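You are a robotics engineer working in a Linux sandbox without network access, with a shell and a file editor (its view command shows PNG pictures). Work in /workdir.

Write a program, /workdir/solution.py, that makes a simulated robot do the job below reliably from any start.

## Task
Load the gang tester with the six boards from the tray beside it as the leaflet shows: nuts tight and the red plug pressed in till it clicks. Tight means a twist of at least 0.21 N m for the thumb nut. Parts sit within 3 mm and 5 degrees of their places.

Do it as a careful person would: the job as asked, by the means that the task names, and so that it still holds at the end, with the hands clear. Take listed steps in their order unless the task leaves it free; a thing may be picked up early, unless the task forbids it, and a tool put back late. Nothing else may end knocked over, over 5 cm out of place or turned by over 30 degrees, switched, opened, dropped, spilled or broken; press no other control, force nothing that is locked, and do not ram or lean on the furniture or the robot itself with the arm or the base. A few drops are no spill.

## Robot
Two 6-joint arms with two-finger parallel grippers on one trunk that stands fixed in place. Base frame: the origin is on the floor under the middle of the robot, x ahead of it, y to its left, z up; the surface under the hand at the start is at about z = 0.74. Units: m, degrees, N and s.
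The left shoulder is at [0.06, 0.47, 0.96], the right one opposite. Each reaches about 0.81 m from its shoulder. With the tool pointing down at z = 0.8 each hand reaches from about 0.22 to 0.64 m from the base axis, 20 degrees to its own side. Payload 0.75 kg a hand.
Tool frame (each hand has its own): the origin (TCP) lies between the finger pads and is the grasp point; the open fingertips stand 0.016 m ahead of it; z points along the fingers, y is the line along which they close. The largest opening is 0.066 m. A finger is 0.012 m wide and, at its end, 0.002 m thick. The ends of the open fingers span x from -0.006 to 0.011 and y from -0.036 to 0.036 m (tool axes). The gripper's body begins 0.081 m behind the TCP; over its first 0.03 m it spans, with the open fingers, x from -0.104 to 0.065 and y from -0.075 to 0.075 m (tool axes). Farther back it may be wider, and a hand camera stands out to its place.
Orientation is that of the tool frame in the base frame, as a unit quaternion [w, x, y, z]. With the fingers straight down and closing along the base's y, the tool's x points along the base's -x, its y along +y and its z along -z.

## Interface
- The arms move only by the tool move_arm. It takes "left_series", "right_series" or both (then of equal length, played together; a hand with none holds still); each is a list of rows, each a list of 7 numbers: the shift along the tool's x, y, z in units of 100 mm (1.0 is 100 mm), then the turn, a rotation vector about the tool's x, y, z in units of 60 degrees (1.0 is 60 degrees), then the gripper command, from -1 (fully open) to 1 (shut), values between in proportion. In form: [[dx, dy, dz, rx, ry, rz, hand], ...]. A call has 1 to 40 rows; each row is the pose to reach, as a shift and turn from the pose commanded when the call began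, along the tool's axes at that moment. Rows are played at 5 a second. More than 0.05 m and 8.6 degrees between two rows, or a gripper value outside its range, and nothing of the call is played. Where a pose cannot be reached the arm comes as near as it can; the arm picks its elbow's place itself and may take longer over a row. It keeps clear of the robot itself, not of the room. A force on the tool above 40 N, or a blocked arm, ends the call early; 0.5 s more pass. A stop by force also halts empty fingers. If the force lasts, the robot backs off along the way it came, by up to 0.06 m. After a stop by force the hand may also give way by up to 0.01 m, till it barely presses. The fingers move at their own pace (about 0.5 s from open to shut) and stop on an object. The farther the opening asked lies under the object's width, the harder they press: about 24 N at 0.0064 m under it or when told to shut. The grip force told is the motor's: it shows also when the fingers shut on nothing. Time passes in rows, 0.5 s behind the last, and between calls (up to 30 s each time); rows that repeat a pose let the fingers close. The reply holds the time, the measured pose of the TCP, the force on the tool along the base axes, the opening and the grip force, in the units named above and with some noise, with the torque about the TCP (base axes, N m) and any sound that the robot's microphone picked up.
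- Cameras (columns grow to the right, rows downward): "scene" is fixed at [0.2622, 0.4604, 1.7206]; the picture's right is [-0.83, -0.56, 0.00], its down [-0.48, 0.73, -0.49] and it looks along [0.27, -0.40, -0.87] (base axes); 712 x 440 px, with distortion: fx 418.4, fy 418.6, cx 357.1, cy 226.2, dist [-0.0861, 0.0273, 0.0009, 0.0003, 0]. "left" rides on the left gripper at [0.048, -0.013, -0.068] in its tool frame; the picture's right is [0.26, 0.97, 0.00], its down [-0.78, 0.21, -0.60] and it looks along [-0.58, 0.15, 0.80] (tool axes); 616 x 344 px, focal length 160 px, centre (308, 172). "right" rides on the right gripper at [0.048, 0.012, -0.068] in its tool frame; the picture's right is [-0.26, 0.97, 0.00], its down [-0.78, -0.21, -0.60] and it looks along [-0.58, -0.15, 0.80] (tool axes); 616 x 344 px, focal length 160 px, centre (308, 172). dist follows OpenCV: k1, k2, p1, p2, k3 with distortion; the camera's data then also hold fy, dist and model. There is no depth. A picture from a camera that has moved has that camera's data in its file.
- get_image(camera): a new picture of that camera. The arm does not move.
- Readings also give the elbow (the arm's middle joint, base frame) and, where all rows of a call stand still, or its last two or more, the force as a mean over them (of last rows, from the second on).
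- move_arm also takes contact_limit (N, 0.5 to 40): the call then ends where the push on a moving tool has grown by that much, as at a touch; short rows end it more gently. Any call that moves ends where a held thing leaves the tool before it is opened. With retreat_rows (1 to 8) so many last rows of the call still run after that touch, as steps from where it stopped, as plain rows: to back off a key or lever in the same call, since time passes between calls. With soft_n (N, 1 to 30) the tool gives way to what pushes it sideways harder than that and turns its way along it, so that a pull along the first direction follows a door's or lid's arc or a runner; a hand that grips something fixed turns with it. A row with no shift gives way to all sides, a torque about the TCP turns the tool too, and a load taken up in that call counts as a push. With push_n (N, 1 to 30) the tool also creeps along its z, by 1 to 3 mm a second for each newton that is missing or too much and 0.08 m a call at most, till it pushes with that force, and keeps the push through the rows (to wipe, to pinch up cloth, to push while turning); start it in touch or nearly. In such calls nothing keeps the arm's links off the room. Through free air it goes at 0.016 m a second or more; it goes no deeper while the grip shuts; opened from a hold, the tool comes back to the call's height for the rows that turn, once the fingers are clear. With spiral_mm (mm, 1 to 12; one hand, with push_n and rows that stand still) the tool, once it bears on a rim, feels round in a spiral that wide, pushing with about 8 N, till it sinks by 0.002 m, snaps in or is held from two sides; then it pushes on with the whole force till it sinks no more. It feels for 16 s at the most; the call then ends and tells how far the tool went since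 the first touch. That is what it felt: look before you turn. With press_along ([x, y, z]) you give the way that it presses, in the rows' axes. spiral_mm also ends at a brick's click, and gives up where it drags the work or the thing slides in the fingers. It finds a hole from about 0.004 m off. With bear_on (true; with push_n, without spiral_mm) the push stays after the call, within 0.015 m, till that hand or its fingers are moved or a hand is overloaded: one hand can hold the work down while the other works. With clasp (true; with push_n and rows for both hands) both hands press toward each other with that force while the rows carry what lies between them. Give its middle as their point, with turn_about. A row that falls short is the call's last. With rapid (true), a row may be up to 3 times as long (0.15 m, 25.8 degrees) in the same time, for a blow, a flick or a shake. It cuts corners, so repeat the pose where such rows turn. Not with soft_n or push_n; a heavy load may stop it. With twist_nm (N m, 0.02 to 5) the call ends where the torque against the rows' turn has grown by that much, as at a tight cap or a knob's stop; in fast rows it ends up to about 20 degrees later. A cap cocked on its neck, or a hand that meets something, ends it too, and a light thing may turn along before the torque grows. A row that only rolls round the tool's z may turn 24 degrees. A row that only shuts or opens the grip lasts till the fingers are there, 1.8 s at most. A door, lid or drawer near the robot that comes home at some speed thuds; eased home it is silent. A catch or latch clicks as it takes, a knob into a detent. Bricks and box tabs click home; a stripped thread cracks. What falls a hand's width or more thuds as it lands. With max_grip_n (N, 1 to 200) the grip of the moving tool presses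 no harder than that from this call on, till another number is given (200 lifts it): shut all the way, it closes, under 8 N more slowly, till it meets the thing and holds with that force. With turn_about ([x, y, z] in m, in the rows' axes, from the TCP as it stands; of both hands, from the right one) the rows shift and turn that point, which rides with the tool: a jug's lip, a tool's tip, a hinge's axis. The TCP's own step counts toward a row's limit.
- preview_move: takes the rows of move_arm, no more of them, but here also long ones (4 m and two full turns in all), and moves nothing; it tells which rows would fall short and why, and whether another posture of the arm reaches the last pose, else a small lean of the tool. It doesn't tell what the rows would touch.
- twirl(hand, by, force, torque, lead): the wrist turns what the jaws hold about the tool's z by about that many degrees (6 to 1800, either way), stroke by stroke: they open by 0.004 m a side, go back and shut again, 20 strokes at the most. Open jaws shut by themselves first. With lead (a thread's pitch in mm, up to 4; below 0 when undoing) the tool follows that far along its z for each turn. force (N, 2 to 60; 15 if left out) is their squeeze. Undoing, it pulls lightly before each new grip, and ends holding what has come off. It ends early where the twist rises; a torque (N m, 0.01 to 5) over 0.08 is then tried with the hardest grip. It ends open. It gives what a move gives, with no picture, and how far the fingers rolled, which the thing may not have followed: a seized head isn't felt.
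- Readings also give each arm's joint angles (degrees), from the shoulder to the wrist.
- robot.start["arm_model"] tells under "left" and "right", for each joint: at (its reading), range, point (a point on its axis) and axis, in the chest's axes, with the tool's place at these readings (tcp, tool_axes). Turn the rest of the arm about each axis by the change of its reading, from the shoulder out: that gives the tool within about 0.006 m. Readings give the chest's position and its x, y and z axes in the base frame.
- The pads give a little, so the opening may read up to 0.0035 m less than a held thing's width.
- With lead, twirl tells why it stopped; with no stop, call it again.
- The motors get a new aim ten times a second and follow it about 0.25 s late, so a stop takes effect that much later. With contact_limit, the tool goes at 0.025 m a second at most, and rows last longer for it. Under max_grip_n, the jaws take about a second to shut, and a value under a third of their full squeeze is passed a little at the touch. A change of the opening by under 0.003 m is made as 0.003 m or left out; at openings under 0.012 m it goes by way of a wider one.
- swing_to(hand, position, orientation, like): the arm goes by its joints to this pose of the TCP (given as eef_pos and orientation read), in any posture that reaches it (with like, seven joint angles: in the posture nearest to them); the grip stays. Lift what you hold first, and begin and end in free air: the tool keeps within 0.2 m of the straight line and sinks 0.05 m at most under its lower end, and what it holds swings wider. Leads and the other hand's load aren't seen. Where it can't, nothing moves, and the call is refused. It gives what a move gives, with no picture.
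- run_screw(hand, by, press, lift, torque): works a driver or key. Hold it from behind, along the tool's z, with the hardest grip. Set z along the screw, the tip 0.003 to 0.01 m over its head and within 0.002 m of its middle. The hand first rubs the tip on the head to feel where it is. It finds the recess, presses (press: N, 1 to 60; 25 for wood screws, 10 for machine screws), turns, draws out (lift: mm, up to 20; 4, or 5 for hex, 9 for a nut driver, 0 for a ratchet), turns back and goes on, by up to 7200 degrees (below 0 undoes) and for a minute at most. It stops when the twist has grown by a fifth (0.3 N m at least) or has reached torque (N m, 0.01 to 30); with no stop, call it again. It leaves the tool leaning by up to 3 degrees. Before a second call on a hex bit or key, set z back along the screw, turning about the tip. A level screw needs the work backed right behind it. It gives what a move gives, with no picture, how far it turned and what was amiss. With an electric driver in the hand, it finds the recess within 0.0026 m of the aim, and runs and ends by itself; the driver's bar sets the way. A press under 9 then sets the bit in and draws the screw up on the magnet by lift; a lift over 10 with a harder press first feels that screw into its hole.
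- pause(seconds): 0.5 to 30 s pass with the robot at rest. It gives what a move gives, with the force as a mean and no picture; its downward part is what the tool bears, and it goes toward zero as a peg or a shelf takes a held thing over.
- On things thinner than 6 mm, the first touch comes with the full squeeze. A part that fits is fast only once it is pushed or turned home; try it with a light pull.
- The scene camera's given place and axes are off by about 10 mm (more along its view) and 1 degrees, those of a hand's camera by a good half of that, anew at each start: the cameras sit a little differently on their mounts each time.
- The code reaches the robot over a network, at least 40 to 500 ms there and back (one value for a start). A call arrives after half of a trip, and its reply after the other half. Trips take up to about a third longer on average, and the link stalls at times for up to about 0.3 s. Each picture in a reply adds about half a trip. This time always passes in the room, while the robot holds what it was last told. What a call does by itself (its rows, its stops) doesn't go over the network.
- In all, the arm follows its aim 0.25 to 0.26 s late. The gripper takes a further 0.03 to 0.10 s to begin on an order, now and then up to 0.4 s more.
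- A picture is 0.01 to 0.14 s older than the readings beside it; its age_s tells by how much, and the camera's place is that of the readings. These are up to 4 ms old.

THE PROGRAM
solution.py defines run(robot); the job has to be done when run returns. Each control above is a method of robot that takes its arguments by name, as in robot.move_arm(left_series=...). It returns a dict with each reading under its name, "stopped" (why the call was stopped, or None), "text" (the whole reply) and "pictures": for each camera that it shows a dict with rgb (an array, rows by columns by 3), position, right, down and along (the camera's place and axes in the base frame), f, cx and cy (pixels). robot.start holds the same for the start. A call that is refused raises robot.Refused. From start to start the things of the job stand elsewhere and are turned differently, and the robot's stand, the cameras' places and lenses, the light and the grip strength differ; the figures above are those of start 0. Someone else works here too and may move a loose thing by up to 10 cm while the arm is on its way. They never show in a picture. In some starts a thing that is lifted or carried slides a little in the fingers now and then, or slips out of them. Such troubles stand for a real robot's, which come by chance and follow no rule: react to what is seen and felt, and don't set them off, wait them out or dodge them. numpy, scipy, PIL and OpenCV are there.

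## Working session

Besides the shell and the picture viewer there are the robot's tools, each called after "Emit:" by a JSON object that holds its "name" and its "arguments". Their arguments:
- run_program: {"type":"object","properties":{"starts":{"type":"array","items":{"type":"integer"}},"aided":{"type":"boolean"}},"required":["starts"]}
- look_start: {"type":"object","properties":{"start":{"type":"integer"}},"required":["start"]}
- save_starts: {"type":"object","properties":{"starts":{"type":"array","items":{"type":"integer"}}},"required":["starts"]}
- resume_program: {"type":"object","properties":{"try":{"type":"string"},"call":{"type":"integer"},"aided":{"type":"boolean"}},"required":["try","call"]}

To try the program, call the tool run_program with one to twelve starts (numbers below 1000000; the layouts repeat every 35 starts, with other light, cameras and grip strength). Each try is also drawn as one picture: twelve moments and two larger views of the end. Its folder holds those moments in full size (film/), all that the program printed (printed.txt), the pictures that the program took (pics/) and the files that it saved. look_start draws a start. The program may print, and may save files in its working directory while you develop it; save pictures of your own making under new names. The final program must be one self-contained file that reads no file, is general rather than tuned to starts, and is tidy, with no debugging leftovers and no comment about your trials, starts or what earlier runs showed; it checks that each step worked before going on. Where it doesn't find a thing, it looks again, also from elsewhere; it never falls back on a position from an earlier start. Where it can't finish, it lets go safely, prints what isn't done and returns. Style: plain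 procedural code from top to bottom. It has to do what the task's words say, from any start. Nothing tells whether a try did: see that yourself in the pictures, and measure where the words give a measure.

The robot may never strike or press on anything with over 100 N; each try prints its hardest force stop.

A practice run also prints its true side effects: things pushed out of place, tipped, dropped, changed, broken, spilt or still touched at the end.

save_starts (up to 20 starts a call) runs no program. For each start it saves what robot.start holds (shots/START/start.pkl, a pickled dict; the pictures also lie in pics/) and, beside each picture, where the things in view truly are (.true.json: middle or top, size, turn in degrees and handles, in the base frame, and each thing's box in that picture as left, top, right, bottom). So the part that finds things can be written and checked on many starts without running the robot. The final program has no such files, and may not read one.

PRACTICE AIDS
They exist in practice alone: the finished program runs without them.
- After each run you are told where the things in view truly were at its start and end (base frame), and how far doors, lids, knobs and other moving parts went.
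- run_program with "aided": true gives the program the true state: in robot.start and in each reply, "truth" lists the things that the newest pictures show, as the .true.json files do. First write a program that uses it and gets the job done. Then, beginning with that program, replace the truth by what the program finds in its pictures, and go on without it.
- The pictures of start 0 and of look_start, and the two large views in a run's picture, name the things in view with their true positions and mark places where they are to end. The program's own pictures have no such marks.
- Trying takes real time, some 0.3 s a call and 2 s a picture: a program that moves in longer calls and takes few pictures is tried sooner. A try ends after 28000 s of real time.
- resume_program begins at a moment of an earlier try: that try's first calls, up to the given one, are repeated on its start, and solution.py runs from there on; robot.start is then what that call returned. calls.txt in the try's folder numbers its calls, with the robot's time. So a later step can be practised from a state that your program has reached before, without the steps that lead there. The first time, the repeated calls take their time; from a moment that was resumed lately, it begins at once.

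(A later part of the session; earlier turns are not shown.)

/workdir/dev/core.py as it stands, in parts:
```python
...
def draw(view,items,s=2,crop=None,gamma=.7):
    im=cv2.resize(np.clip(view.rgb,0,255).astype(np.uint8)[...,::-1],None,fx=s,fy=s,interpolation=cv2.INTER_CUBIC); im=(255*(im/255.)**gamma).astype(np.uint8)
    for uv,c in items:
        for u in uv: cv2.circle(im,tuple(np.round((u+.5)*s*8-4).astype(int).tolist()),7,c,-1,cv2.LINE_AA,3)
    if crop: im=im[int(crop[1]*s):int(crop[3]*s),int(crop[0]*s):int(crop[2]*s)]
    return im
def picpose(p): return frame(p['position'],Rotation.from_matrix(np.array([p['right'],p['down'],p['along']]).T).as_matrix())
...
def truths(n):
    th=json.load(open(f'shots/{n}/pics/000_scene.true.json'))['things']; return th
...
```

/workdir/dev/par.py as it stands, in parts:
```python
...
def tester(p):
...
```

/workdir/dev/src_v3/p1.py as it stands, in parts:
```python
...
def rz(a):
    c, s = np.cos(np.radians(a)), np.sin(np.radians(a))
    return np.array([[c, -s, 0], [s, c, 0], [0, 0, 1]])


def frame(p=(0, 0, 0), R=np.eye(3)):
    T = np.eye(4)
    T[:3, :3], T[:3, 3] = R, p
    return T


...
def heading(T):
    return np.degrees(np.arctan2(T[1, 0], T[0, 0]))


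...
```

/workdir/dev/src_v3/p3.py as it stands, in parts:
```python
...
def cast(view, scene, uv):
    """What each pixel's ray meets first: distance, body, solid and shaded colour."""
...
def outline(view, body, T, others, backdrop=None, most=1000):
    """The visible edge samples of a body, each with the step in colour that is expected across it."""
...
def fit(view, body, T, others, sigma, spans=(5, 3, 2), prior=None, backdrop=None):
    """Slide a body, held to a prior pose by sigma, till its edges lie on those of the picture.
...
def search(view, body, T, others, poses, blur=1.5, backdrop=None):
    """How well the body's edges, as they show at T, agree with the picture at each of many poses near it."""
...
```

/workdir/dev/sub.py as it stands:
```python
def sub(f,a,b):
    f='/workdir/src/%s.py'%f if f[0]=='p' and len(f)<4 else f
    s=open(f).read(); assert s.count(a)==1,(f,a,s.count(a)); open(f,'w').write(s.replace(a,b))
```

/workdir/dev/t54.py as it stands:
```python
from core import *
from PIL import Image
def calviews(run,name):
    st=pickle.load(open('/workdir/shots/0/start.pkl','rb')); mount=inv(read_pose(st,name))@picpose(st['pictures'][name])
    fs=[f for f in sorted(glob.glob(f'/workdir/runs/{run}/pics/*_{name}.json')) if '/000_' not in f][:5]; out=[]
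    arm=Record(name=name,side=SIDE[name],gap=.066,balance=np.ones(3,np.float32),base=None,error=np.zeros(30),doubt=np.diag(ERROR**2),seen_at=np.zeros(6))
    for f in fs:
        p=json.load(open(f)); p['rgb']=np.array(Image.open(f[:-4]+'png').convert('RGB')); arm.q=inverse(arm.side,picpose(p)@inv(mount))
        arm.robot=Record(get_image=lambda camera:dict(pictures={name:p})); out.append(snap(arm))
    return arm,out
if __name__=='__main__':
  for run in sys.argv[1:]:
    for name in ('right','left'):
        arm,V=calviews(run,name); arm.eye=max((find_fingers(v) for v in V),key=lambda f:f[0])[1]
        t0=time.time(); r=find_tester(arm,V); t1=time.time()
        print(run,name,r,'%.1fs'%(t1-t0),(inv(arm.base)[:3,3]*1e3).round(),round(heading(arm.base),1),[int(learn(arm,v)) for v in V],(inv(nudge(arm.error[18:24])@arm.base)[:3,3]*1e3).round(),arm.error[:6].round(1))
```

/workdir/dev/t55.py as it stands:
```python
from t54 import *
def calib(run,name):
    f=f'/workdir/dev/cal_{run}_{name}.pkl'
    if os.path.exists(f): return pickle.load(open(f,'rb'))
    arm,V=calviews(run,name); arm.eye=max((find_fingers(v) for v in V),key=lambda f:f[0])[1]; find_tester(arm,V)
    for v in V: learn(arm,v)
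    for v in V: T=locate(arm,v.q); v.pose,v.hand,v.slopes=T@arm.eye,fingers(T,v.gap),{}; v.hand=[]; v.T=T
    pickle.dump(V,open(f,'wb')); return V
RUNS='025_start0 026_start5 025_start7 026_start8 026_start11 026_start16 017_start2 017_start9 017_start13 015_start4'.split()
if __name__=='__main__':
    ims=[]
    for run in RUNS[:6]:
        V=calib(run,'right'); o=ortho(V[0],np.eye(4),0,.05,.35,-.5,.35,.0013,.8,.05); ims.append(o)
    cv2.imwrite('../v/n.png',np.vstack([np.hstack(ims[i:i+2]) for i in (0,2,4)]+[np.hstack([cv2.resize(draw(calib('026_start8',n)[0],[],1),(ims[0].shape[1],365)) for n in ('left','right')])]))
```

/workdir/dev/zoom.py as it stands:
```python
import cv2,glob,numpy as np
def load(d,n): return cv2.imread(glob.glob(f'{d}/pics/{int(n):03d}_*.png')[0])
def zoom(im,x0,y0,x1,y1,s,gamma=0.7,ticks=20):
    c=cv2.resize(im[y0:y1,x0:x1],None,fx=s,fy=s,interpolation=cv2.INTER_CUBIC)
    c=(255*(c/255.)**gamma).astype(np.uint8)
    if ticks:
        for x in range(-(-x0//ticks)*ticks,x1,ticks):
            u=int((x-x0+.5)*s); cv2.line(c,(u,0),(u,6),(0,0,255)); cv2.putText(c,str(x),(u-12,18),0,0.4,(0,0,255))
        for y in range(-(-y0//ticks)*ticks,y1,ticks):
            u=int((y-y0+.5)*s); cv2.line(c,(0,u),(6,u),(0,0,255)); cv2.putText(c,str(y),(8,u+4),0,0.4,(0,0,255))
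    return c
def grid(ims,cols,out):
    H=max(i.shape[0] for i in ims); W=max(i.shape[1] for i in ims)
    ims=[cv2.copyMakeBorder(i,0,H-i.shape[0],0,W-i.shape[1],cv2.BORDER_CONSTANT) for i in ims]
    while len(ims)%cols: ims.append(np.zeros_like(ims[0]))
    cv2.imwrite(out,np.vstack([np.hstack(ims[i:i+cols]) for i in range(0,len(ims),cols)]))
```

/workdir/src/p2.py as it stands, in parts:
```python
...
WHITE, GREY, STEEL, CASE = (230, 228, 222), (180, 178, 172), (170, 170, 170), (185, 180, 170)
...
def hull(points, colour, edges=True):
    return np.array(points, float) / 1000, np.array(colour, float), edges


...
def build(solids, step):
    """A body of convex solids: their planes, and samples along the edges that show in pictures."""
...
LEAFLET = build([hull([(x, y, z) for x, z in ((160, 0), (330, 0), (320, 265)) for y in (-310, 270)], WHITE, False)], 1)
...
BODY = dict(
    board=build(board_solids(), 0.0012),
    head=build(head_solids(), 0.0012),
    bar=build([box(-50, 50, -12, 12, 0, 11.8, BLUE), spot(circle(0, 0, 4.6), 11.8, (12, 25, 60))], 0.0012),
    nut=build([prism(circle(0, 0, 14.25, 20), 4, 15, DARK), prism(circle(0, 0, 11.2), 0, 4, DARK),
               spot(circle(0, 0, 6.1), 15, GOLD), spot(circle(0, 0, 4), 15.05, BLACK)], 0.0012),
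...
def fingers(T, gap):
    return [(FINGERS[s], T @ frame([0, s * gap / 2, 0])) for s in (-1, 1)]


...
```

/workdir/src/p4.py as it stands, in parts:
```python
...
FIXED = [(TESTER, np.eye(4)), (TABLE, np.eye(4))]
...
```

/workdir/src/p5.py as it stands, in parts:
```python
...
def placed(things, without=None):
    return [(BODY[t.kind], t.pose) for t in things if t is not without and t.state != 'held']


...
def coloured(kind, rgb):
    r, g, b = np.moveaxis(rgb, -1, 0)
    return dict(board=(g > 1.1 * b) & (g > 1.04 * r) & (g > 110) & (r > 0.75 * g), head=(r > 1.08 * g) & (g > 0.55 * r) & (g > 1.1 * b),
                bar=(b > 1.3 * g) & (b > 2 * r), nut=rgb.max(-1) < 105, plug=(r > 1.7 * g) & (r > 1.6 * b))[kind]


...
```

View /workdir/v/n.png

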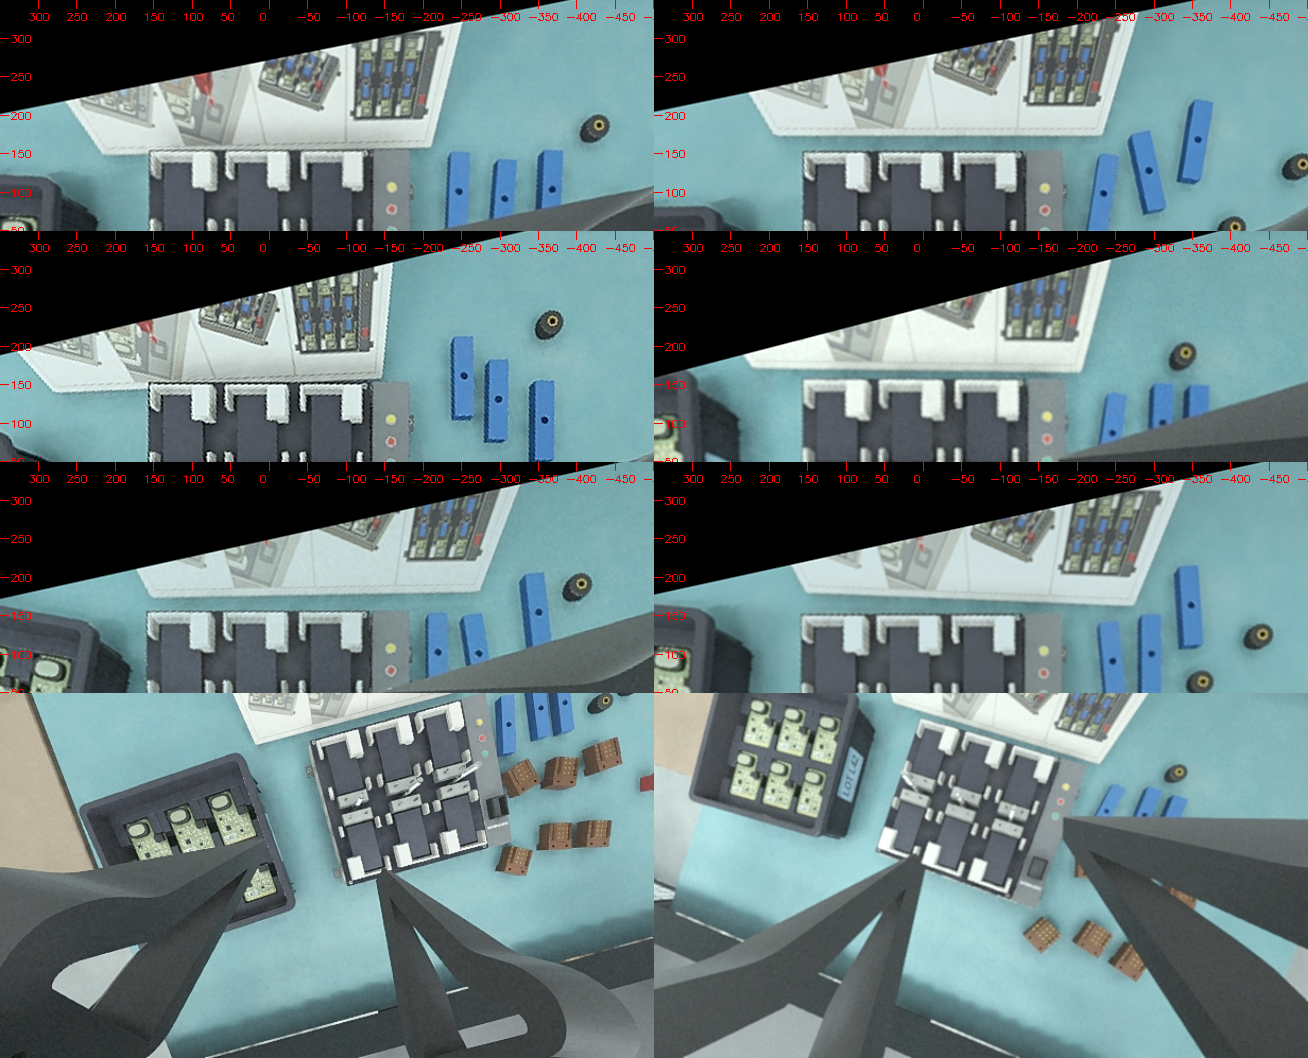

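```bash
cd /workdir; python - <<'E'
import sys; sys.path.insert(0,'dev')
from sub import sub
sub('p2',"LEAFLET = build([hull([(x, y, z) for x, z in ((160, 0), (330, 0), (320, 265)) for y in (-310, 270)], WHITE, False)], 1)\n","")
sub('p2',"    stand=build(","    leaflet=build([hull([(x, y, z) for x, z in ((0, 0), (160, 0), (153, 266)) for y in (-215, 215)], WHITE)], 0.004),\n    stand=build(")
sub('p5',"explained = rest + [(BODY[kind], T) for T in sure] + [(LEAFLET, np.eye(4))]","explained = rest + [(BODY[kind], T) for T in sure]")
sub('p5',"""cast(view, [(LEAFLET, np.eye(4))] + scene, uv[odd])
        odd[odd] = (owner > 0) & ~coloured(kind, colour) & (depth[odd] < 0.4)""","""cast(view, scene, uv[odd])
        ground = np.array([body is not BODY['leaflet'] and body is not BODY['stand'] for body, _ in scene] + [False])
        odd[odd] = ground[owner] & ~coloured(kind, colour) & (depth[odd] < 0.4)""")
sub('p6',"FIXED + [(LEAFLET, np.eye(4))] + placed(things, without)","FIXED + placed(things, without)")
sub('p5',"def astray(","""def find_leaflet(view):
    \"\"\"The pose of the leaflet that stands behind the tester.\"\"\"
    body, scene, T = BODY['leaflet'], FIXED + view.hand, frame([0.18, 0, 0])
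    poses = [frame([x, y, 0], rz(a)) for x, y, a in product(np.arange(0.12, 0.3, 0.005), np.arange(-0.2, 0.2, 0.008), range(-14, 15, 2))]
    return fit(view, body, poses[search(view, body, T, scene, poses, 2.5).argmax()], scene, [0.01, 0.01, 0.0002, 0.1, 0.1, 3])


def astray(""")
E
cat > dev/t56.py <<'E'
from t55 import *
ims=[]
for run in RUNS:
    o=[]
    for n in ('right','left'):
        V=calib(run,n)
        for v in V[:3:2]:
            v.hand=fingers(v.T,v.gap); f=find_leaflet(v); o.append('%.2f/%d %s %.0f'%(f.share,f.count,(f.pose[:2,3]*1e3).round(),heading(f.pose)))
            if len(ims)<4 and n=='right' and run in RUNS[1:3]: ims.append(draw(v,[(outline(v,BODY['leaflet'],f.pose,FIXED+v.hand).uv,(0,0,255))],1))
    print(run,*o,sep=' | ')
cv2.imwrite('../v/n.png',np.vstack([np.hstack(ims[:2]),np.hstack(ims[2:])]))
E
cd dev; python t56.py; cat > t57.py <<'E'
from core import *
os.chdir('/workdir')
for n in range(25):
    d=pickle.load(open(f'shots/{n}/start.pkl','rb')); p=d['pictures']['scene']; j=json.load(open(f'shots/{n}/pics/000_scene.json')); rgb=p['rgb'].astype(np.float32)
    K=np.array([[j['f'],0,j['cx']],[0,j.get('fy',j['f']),j['cy']],[0,0,1]]); C=picpose(p)
    def gr(uv,z):
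        u=cv2.undistortPoints(np.array(uv,np.float32).reshape(-1,1,2),K,np.array(j['dist'])).reshape(-1,2); r=np.c_[u,np.ones(len(u))]@C[:3,:3].T
        return C[:3,3]+r*((z-C[2,3])/r[:,2])[:,None]
    th=[t for t in truths(n) if t['name'][-3:] in('bar','nut')]
    if not th: print(n,'none'); continue
    off=np.mean([np.array(t['centre'])-gr([[(t['box'][0]+t['box'][2])/2,(t['box'][1]+t['box'][3])/2]],t['centre'][2])[0] for t in th],0)
    g=rgb.max(2); m=(g<0.6*cv2.medianBlur(g.astype(np.uint8),31))&(np.abs(rgb[...,0]-rgb[...,2])<25)
    c,lab,st,cen=cv2.connectedComponentsWithStats(m.astype(np.uint8)); P=gr(cen,.748)+off
    out=[P[k,:2] for k in range(1,c) if 25<st[k,4]<200 and max(st[k,2:4])<20 and .3<P[k,0]<.87 and -.62<P[k,1]<-.23]
    print(n,[(int(a*1e3),int(b*1e3),int(1e3*np.hypot(a-.06,b+.47))) for a,b in out],'bars',max(int(1e3*np.hypot(t['centre'][0]-.06,t['centre'][1]+.47)) for t in th))
E
python t57.py
```

```text
025_start0 | 0.79/61 [154.   5.] 1 | 1.00/47 [157.   3.] 2 | 1.00/51 [153.  -1.] 1 | 1.00/36 [156.  -2.] 2
026_start5 | 0.93/143 [174. -17.] -0 | 0.90/52 [178. -18.] -1 | 0.98/134 [175. -24.] 0 | 0.74/23 [164. -28.] 5
025_start7 | 0.85/66 [149.  69.] 2 | 0.29/141 [243. 176.] -10 | 1.00/87 [151.  63.] 3 | 0.23/120 [174. 129.] 14
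026_start8 | 0.98/133 [170.  10.] -1 | 1.00/45 [172.  10.] -1 | 1.00/108 [170.   4.] -1 | 1.00/23 [171.   3.] -0
026_start11 | 0.95/136 [178. -57.] 1 | 0.33/63 [137. -58.] -9 | 1.00/85 [178. -65.] 1 | 0.98/51 [179. -66.] 1
026_start16 | 0.96/141 [172. -58.] -2 | 1.00/58 [174. -60.] -3 | 1.00/124 [173. -65.] -2 | 0.33/75 [136. -99.] 14
017_start2 | 0.90/98 [155.  24.] 4 | 0.63/59 [190. 116.] -16 | 1.00/99 [156.  16.] 4 | 0.45/56 [173.  -8.] 8
017_start9 | 0.94/139 [169. -19.] 2 | 0.90/48 [173. -19.] 1 | 1.00/92 [171. -27.] 2 | 1.00/31 [164. -11.] -0
017_start13 | 0.95/95 [157.  10.] 5 | 0.97/40 [159.   8.] 6 | 1.00/84 [157.   3.] 5 | 0.49/72 [183. -37.] 12
015_start4 | 0.99/128 [168. -10.] -0 | 1.00/43 [170. -10.] -1 | 0.97/132 [169. -17.] -1 | 0.25/59 [ 120. -184.] -10
0 [(737, -443, 677), (639, -477, 580), (579, -497, 520), (434, -530, 379), (381, -486, 322), (543, -334, 501), (456, -341, 416), (551, -252, 537), (315, -373, 272), (435, -249, 435)] bars 625
1 [(631, -368, 580), (664, -492, 604), (529, -344, 486), (580, -493, 520)] bars 666
2 [(612, -393, 557), (657, -449, 598), (526, -528, 470)] bars 666
3 [(673, -433, 614), (478, -368, 430), (576, -433, 517), (634, -514, 576)] bars 651
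4 [(710, -470, 650), (633, -451, 574), (510, -519, 452)] bars 636
5 [(685, -509, 626), (606, -422, 548), (524, -516, 466), (439, -543, 386), (472, -473, 412), (580, -321, 541), (374, -519, 318), (511, -307, 479), (530, -233, 526), (333, -360, 294)] bars 666
6 [(618, -512, 560), (361, -585, 323), (706, -468, 646), (624, -440, 564), (425, -493, 366), (551, -332, 510), (474, -340, 434), (513, -244, 506)] bars 620
7 [(780, -383, 725), (440, -273, 428), (573, -434, 515), (475, -539, 421)] bars 679
8 [(740, -358, 689), (516, -277, 495), (633, -446, 574), (651, -507, 592), (513, -433, 455)] bars 613
9 [(708, -455, 649), (606, -517, 548), (619, -435, 560), (446, -313, 417), (388, -391, 337)] bars 651
10 [(742, -463, 682), (470, -296, 445), (620, -441, 561), (616, -521, 559)] bars 697
11 [(740, -423, 682), (593, -446, 534), (602, -516, 544)] bars 652Traceback (most recent call last):
  File "/workdir/dev/t57.py", line 11, in <module>
    off=np.mean([np.array(t['centre'])-gr([[(t['box'][0]+t['box'][2])/2,(t['box'][1]+t['box'][3])/2]],t['centre'][2])[0] for t in th],0)
                                             ~^^^^^^^
KeyError: 'box'
```

```bash
cd /workdir && ls src dev && wc -l src/* && cat mk.sh && cat src/p1* src/p2*
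```

```text
dev:
C39.pkl
V1.pkl
ba.py
cal_015_start4_left.pkl
cal_015_start4_right.pkl
cal_017_start13_left.pkl
cal_017_start13_right.pkl
cal_017_start2_left.pkl
cal_017_start2_right.pkl
cal_017_start9_left.pkl
cal_017_start9_right.pkl
cal_025_start0_left.pkl
cal_025_start0_right.pkl
cal_025_start7_left.pkl
cal_025_start7_right.pkl
cal_026_start11_left.pkl
cal_026_start11_right.pkl
cal_026_start16_left.pkl
cal_026_start16_right.pkl
cal_026_start5_left.pkl
cal_026_start5_right.pkl
cal_026_start8_left.pkl
cal_026_start8_right.pkl
core.py
ex10.py
ex11.py
ex12.py
ex13.py
ex2.py
ex3.py
ex4.py
ex5.py
ex6.py
ex7.py
ex8.py
ex9.py
ex_base.py
eyes.pkl
fing.pkl
fing.py
geo.py
hook.py
kin.py
lib.py
par.py
par2.py
pnp.py
rb.py
refine.py
rn.py
rn2.py
rp.py
sheet.py
sl.sh
src_v1
src_v2
src_v3
sub.py
sum.sh
t1.py
t10.py
t11.py
t12.py
t13.py
t14.pkl
t14.py
t15.py
t16.py
t17.py
t18.py
t19.py
t2.py
t20.py
t21.py
t22.py
t23.py
t24.py
t25.py
t26.py
t27.py
t28.py
t28b.py
t29.py
t3.pkl
t3.py
t30.py
t31.py
t32.py
t4.pkl
t4.py
t40.py
t41.py
t42.py
t43.py
t44.py
t45.py
t46.py
t47.py
t48.py
t49.py
t5.pkl
t5.py
t50.py
t51.py
t52.py
t53.py
t54.py
t55.py
t56.py
t57.py
t6.py
t7.py
t8.py
t9.py
things2.pkl
tw.py
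views.pkl
vis.py
zoom.py

src:
p1.py
p2.py
p3.py
p4.py
p5.py
p6.py
p7.py
p8.py
p8n.py
p9.py
  110 src/p1.py
  169 src/p2.py
  133 src/p3.py
   93 src/p4.py
  172 src/p5.py
  135 src/p6.py
  103 src/p7.py
  249 src/p8.py
   66 src/p8n.py
  118 src/p9.py
 1348 total
#!/bin/sh
# mk.sh [extra files]: build solution.py from src (+ dev extras)
cat /workdir/src/p*.py "$@" > /workdir/solution.py; python -m py_compile /workdir/solution.py
"""Loads the gang tester: boards, probe heads, clamp bars, thumb nuts and the interlock plug.

Things are found by fitting solid models to the edges in the hand cameras' pictures. Poses are 4 x 4
matrices in the tester's frame: origin on the table under the middle stud, axes as the robot's base.
"""
from contextlib import suppress
from itertools import product
from types import SimpleNamespace as Record

import cv2
import numpy as np
from scipy.spatial import ConvexHull
from scipy.spatial.transform import Rotation


# ---------------------------------------------------------------- geometry

def rx(a):
    c, s = np.cos(np.radians(a)), np.sin(np.radians(a))
    return np.array([[1, 0, 0], [0, c, -s], [0, s, c]])


def ry(a):
    c, s = np.cos(np.radians(a)), np.sin(np.radians(a))
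    return np.array([[c, 0, s], [0, 1, 0], [-s, 0, c]])


def rz(a):
    c, s = np.cos(np.radians(a)), np.sin(np.radians(a))
    return np.array([[c, -s, 0], [s, c, 0], [0, 0, 1]])


def frame(p=(0, 0, 0), R=np.eye(3)):
    T = np.eye(4)
    T[:3, :3], T[:3, 3] = R, p
    return T


def inv(T):
    return frame(-T[:3, :3].T @ T[:3, 3], T[:3, :3].T)


def apply(T, p):
    return np.asarray(p) @ T[..., :3, :3].swapaxes(-1, -2) + (T[..., None, :3, 3] if T.ndim > 2 else T[:3, 3])


def nudge(x):
    """The pose for a shift (m) and a rotation vector (degrees)."""
    return frame(x[:3], Rotation.from_rotvec(x[3:], degrees=True).as_matrix())


def between(A, B):
    """The shift and rotation vector that lead from A to B, in A's axes."""
    D = inv(A) @ B
    return np.r_[D[:3, 3], Rotation.from_matrix(D[:3, :3]).as_rotvec(degrees=True)]


def raised(T, height):
    return frame([0, 0, height]) @ T


def heading(T):
    return np.degrees(np.arctan2(T[1, 0], T[0, 0]))


def unit(v):
    return v / (np.linalg.norm(v, axis=-1, keepdims=True) + 1e-12)


def tool_pose(p, yaw=0, pitch=0, roll=0):
    """A hand at p that points down, leaning its fingers by pitch toward the direction yaw."""
    return frame(p, rz(yaw) @ ry(180 - pitch) @ rz(roll))


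# ---------------------------------------------------------------- the arms' kinematics, in the base frame

UPPER, FOREARM, HAND, BEND = 0.30594, 0.3, 0.1997, 11.31


def shoulder(side):
    return np.array([0.06, -0.47 * side, 0.96])


def forward(side, q):
    A = rz(side * q[0])
    B = A @ ry(q[1] + q[2])
    R = B @ rz(side * q[3]) @ ry(q[4]) @ rz(side * q[5])
    return frame(shoulder(side) + UPPER * (A @ ry(q[1] + BEND))[:, 2] + FOREARM * B[:, 2] + HAND * R[:, 2], R)


def inverse(side, T):
    """Joint angles for a tool pose, elbow up. Out of reach, the elbow comes out straight."""
    w = T[:3, 3] - HAND * T[:3, 2] - shoulder(side)
    bend = np.arccos(np.clip((w @ w - UPPER ** 2 - FOREARM ** 2) / (2 * UPPER * FOREARM), -1, 1))
    rise = np.arctan2(np.hypot(w[0], w[1]), w[2]) - np.arctan2(FOREARM * np.sin(bend), UPPER + FOREARM * np.cos(bend))
    waist = np.arctan2(w[1], w[0])
    M = (rz(np.degrees(waist)) @ ry(np.degrees(rise + bend))).T @ T[:3, :3]
    q = [side * waist, rise, bend, side * np.arctan2(M[1, 2], M[0, 2]), np.arccos(np.clip(M[2, 2], -1, 1)),
         side * np.arctan2(M[2, 1], -M[2, 0])]
    return np.degrees(q) + [0, -BEND, BEND, 0, 0, 0]


def levers(side, q):
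    """How far the upper arm, the forearm and the hand stick out, and the hand's pull on the wrist's first two joints."""
    A = rz(side * q[0])
    B = A @ ry(q[1] + q[2])
    C = B @ rz(side * q[3])
    hand = (C @ ry(q[4]))[:, 2]
    return np.array([np.sin(np.radians(q[1] + BEND)), B[:, 2] @ A[:, 0], hand @ A[:, 0],
                     side * (hand[0] * B[1, 2] - hand[1] * B[0, 2]), hand[0] * C[1, 1] - hand[1] * C[0, 1]])


# ---------------------------------------------------------------- solid models, given in mm

WHITE, GREY, STEEL, CASE = (230, 228, 222), (180, 178, 172), (170, 170, 170), (185, 180, 170)
PLATE, PAD, PANEL, FOAM, DARK = (42, 40, 50), (66, 65, 82), (105, 105, 108), (56, 60, 70), (52, 55, 53)
TEAL, GREEN, BROWN, GOLD = (110, 165, 170), (165, 188, 145), (120, 82, 55), (205, 175, 90)
BLUE, RED, BLACK, RIM = (82, 136, 220), (200, 75, 68), (25, 22, 22), (82, 86, 95)
COLUMN, BAR_TOP = 0.082, 0.0882


def hull(points, colour, edges=True):
    return np.array(points, float) / 1000, np.array(colour, float), edges


def box(x0, x1, y0, y1, z0, z1, colour, edges=True):
    return hull(list(product((x0, x1), (y0, y1), (z0, z1))), colour, edges)


def prism(corners, z0, z1, colour, edges=True):
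    return hull([(x, y, z) for x, y in corners for z in (z0, z1)], colour, edges)


def circle(x, y, r, n=16):
    return [(x + r * np.cos(a), y + r * np.sin(a)) for a in np.arange(n) * 2 * np.pi / n]


def rounded(x, y, a, b, r):
    return [(x + s * (a - r + r * np.cos(u)), y + t * (b - r + r * np.sin(u)))
            for u in np.linspace(0, np.pi / 2, 5) for s, t in product((-1, 1), (-1, 1))]


def spot(corners, z, colour):
    return prism(corners, z - 0.3, z + 0.05, colour)


def moved(solids, T):
    return [(apply(T, p), colour, edges) for p, colour, edges in solids]


def build(solids, step):
    """A body of convex solids: their planes, and samples along the edges that show in pictures."""
    planes, samples = [], []
    for s, (p, _, edges) in enumerate(solids):
        h = ConvexHull(p)
        n = h.equations[:, :3]
        face = (n @ n.T > 0.9995).argmax(1)
        planes.append(h.equations[np.unique(face)])
        for i, k in product(range(len(n)), range(3)):
            j = h.neighbors[i, k]
            if i < j and face[i] != face[j]:
                a, b = p[np.delete(h.simplices[i], k)]
                count = max(1, round(np.linalg.norm(b - a) / step))
                samples += [(s, edges, *(a + (b - a) * (m + 0.5) / count), *(b - a), *n[i], *n[j]) for m in range(count)]
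    samples, most = np.array(samples), max(map(len, planes))
    shown = samples[samples[:, 1] > 0]
    centre = np.array([(p.min(0) + p.max(0)) / 2 for p, _, _ in solids])
    corners = np.vstack([p for p, _, _ in solids])
    return Record(planes=np.array([np.pad(q, ((0, most - len(q)), (0, 0)), 'edge') for q in planes]), centre=centre,
                  radius=np.array([np.linalg.norm(s[0] - c, axis=1).max() for s, c in zip(solids, centre)]),
                  colour=np.array([s[1] for s in solids]), corners=corners, size=np.linalg.norm(corners, axis=1).max(),
                  bounds=(corners.min(0), corners.max(0)),
                  skin=np.vstack([corners, samples[::int(0.003 / step) + 1, 2:5]]), solid=shown[:, 0].astype(int),
                  point=shown[:, 2:5], tangent=unit(shown[:, 5:8]), n1=shown[:, 8:11], n2=shown[:, 11:14])


def tester_solids():
    nest = [box(5.9, 23.1, -23.9, 23.9, 46, 55.5, GREY), box(27.2, 104.9, -21.9, 21.9, 46, 51.8, PAD),
            box(23.2, 40.2, 28.7, 33.9, 46, 55.3, WHITE), box(23.2, 40.2, -33.9, -28.7, 46, 55.3, WHITE),
            box(108.8, 114, -33.9, 33.9, 46, 55.3, WHITE), box(90, 114, 28.7, 33.9, 46, 55.3, WHITE),
            box(76.8, 114, -33.9, -11.7, 46, 55.3, WHITE)]
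    nest += [prism(circle(14.6, y, 1.8, 6), 55, 67.5, STEEL, False) for y in (-13, 13)]
    solids = [box(-123.6, 123.6, -128.4, 125.5, 38.3, 46, PLATE), box(-123.6, 123.6, -169.6, -128.4, 38.3, 45.6, PANEL),
              box(-123.6, 123.6, -169.6, 125.5, 0, 38.3, CASE, False)]
    for y in (COLUMN, 0, -COLUMN):
        solids += moved(nest, frame([0, y, 0])) + moved(nest, frame([0, y, 0], rz(180)))
        solids += moved([prism(circle(0, 0, 3.6, 8), 46, 78, PANEL, False), prism(circle(0, 0, 4.1, 12), 78, 102.5, STEEL)],
                        frame([0, y, 0]))
    solids += [box(-76.8, -42.8, y, y + 2.3, 45, 55.9, BLACK) for y in (-160.9, -139)]
    return solids + [box(x, x + 2.3, -160.9, -136.7, 45, 55.9, BLACK) for x in (-76.8, -45.1)]


def board_solids():
    return [prism([(-42, -25), (-39, -28), (10.1, -28), (10.1, 28), (-39, 28), (-42, 25)], 0, 1.6, GREEN),
            prism([(10.1, -11), (39, -11), (42, -8), (42, 25), (39, 28), (10.1, 28)], 0, 1.6, GREEN),
            prism(rounded(26.9, 8.5, 12.2, 17.5, 10.6), 1.6, 6.3, DARK), spot(rounded(26.9, 8.5, 8.1, 13.4, 7.6), 6.3, (170, 190, 160)),
            box(-1.7, 10.4, -27.2, -13.3, 1.6, 6.9, DARK), box(-19.9, -12, 8, 16, 1.6, 2, DARK),
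            box(-29.2, -24.8, -11, -5, 1.6, 2, DARK), box(0.2, 3.9, 16.6, 21.5, 1.6, 2, DARK)]


def head_solids():
    solids = [box(-25, -11.6, -21.9, 21.9, 0.3, 18.7, BROWN), box(-11.6, 25, -21.9, 21.9, 3.2, 18.7, BROWN)]
    for s in (-1, 1):
        solids.append(hull([(x, s * y, z) for x in (-7.7, 23.6) for y, z in ((12.7, 18), (16.5, 18), (14.2, 23), (16.5, 23))], BROWN))
        solids.append(spot(circle(-18.4, s * 13, 2.2, 12), 18.7, BLACK))
        solids += [spot(circle(-2.8 + 8.5 * i, s * y, 1.5, 8), 18.7, GOLD) for i in range(4) for y in (3.9, 19.5)]
    return solids


def tray_solids():
    solids = [box(-129.5, 129.5, y, y + 10, 0, 62, RIM) for y in (-135, 125)] + [box(-66, 65, -125, 125, 0, 22, FOAM, False)]
    solids += [box(x, x + 10, -135, 135, 0, 62, RIM) for x in (-129.5, 119.5)]
    for x0, x1 in ((-120, -66), (-39, 39), (65, 120)):
        solids.append(box(x0, x1, -125, 125, 0, 35, FOAM, False))
        solids += [box(x0, x1, y0, y1, 30, 39, FOAM, False) for y0, y1 in ((-125, -105), (-43, -31), (31, 43), (105, 125))]
    return solids


def finger_solids(s):
    def cut(x, z, thickness):
        return [(x, s * 0.1 * (16 - z), z), (x, s * (0.1 * (16 - z) + thickness), z)]
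    return [hull(cut(-0.44, 16, 1.9) + cut(9.44, 16, 1.9) + cut(20.2, -38, 20.4) + cut(-19.7, -38, 20.4), DARK),
            hull(cut(21, -37, 21) + cut(-20, -37, 21) + cut(-26.5, -57, 24) + cut(30.5, -48, 24) + cut(31.5, -60, 24)
                 + cut(-20.5, -85, 24) + cut(19.5, -85, 24), DARK, False),
            hull(cut(13, -10, 12.5) + cut(-9, -10, 12.5) + cut(19, -37, 25) + cut(-19, -37, 25) + cut(-20, -70, 29) + cut(20, -70, 29),
                 DARK, False)]


TESTER = build(tester_solids(), 0.0025)
TABLE = build([box(-340, 330, -700, 700, -20, 0, TEAL, False)], 1)
FINGERS = {s: build(finger_solids(s), 0.001) for s in (-1, 1)}
PALM = build([box(-36, 32, -76, 76, -112, -78, DARK), box(-34, 34, -34, 34, -235, -112, DARK),
              hull([(x, y, z) for x, z in ((30, -84), (48, -70), (61, -74), (68, -87), (55, -97)) for y in (-24, 24)], DARK),
              hull([(x, y, z) for x, z in ((-36, -116), (-97, -95), (-112, -126), (-76, -149)) for y in (-25, 25)], DARK)], 0.008)
BODY = dict(
    board=build(board_solids(), 0.0012),
    head=build(head_solids(), 0.0012),
    bar=build([box(-50, 50, -12, 12, 0, 11.8, BLUE), spot(circle(0, 0, 4.6), 11.8, (12, 25, 60))], 0.0012),
    nut=build([prism(circle(0, 0, 14.25, 20), 4, 15, DARK), prism(circle(0, 0, 11.2), 0, 4, DARK),
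               spot(circle(0, 0, 6.1), 15, GOLD), spot(circle(0, 0, 4), 15.05, BLACK)], 0.0012),
    plug=build([hull([(x * (15.2 - e), y * (10.6 - e), z) for x, y in product((-1, 1), (-1, 1))
                      for z, e in ((12.7, 0), (32, 0), (34.1, 1.8))], RED), box(-13.8, 13.8, -9, 9, 0, 12.7, RED)], 0.0012),
    tray=build(tray_solids(), 0.004),
    leaflet=build([hull([(x, y, z) for x, z in ((0, 0), (160, 0), (153, 266)) for y in (-215, 215)], WHITE)], 0.004),
    stand=build([box(-300, 205, -650, 650, 700, 840, DARK, False)], 1))
POCKETS = [frame([x, y, 0]) for x in (-0.052, 0.052) for y in (-0.0737, 0, 0.0737)]


def fingers(T, gap):
    return [(FINGERS[s], T @ frame([0, s * gap / 2, 0])) for s in (-1, 1)]


def beyond(body, p):
    """How far points in a body's frame lie outside the box round it."""
    return np.maximum(body.bounds[0] - p, p - body.bounds[1]).max(1)


def depth_in(p, body, limit):
    """How near any of the points in its frame comes to a body, at most limit; below zero inside it."""
    p = p[beyond(body, p) < limit]
    if not len(p):
        return limit
    i, s = np.nonzero((p * p).sum(1)[:, None] - 2 * p @ body.centre.T + (body.centre ** 2).sum(1) < (body.radius + limit) ** 2)
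    return (np.einsum('nfk,nk->nf', body.planes[s, :, :3], p[i]) + body.planes[s, :, 3]).max(1).min(initial=limit)


def clearance(movers, scene, limit):
    """The least distance between two lists of placed bodies, at most limit."""
    for a, A in movers:
        points = apply(A, a.skin)
        low, high = points.min(0), points.max(0)
        gaps = [np.maximum(low - B[:3, 3], B[:3, 3] - high).max() - b.size for b, B in scene]
        for b, B in (pair for pair, gap in zip(scene, gaps) if gap < limit):
            p = (points - B[:3, 3]) @ B[:3, :3]
            if beyond(b, p).min() < limit + 0.004:
                limit = min(depth_in(p, b, limit), depth_in(apply(inv(A) @ B, b.skin), a, limit))
            if limit < 0:
                return limit
    return limit
```

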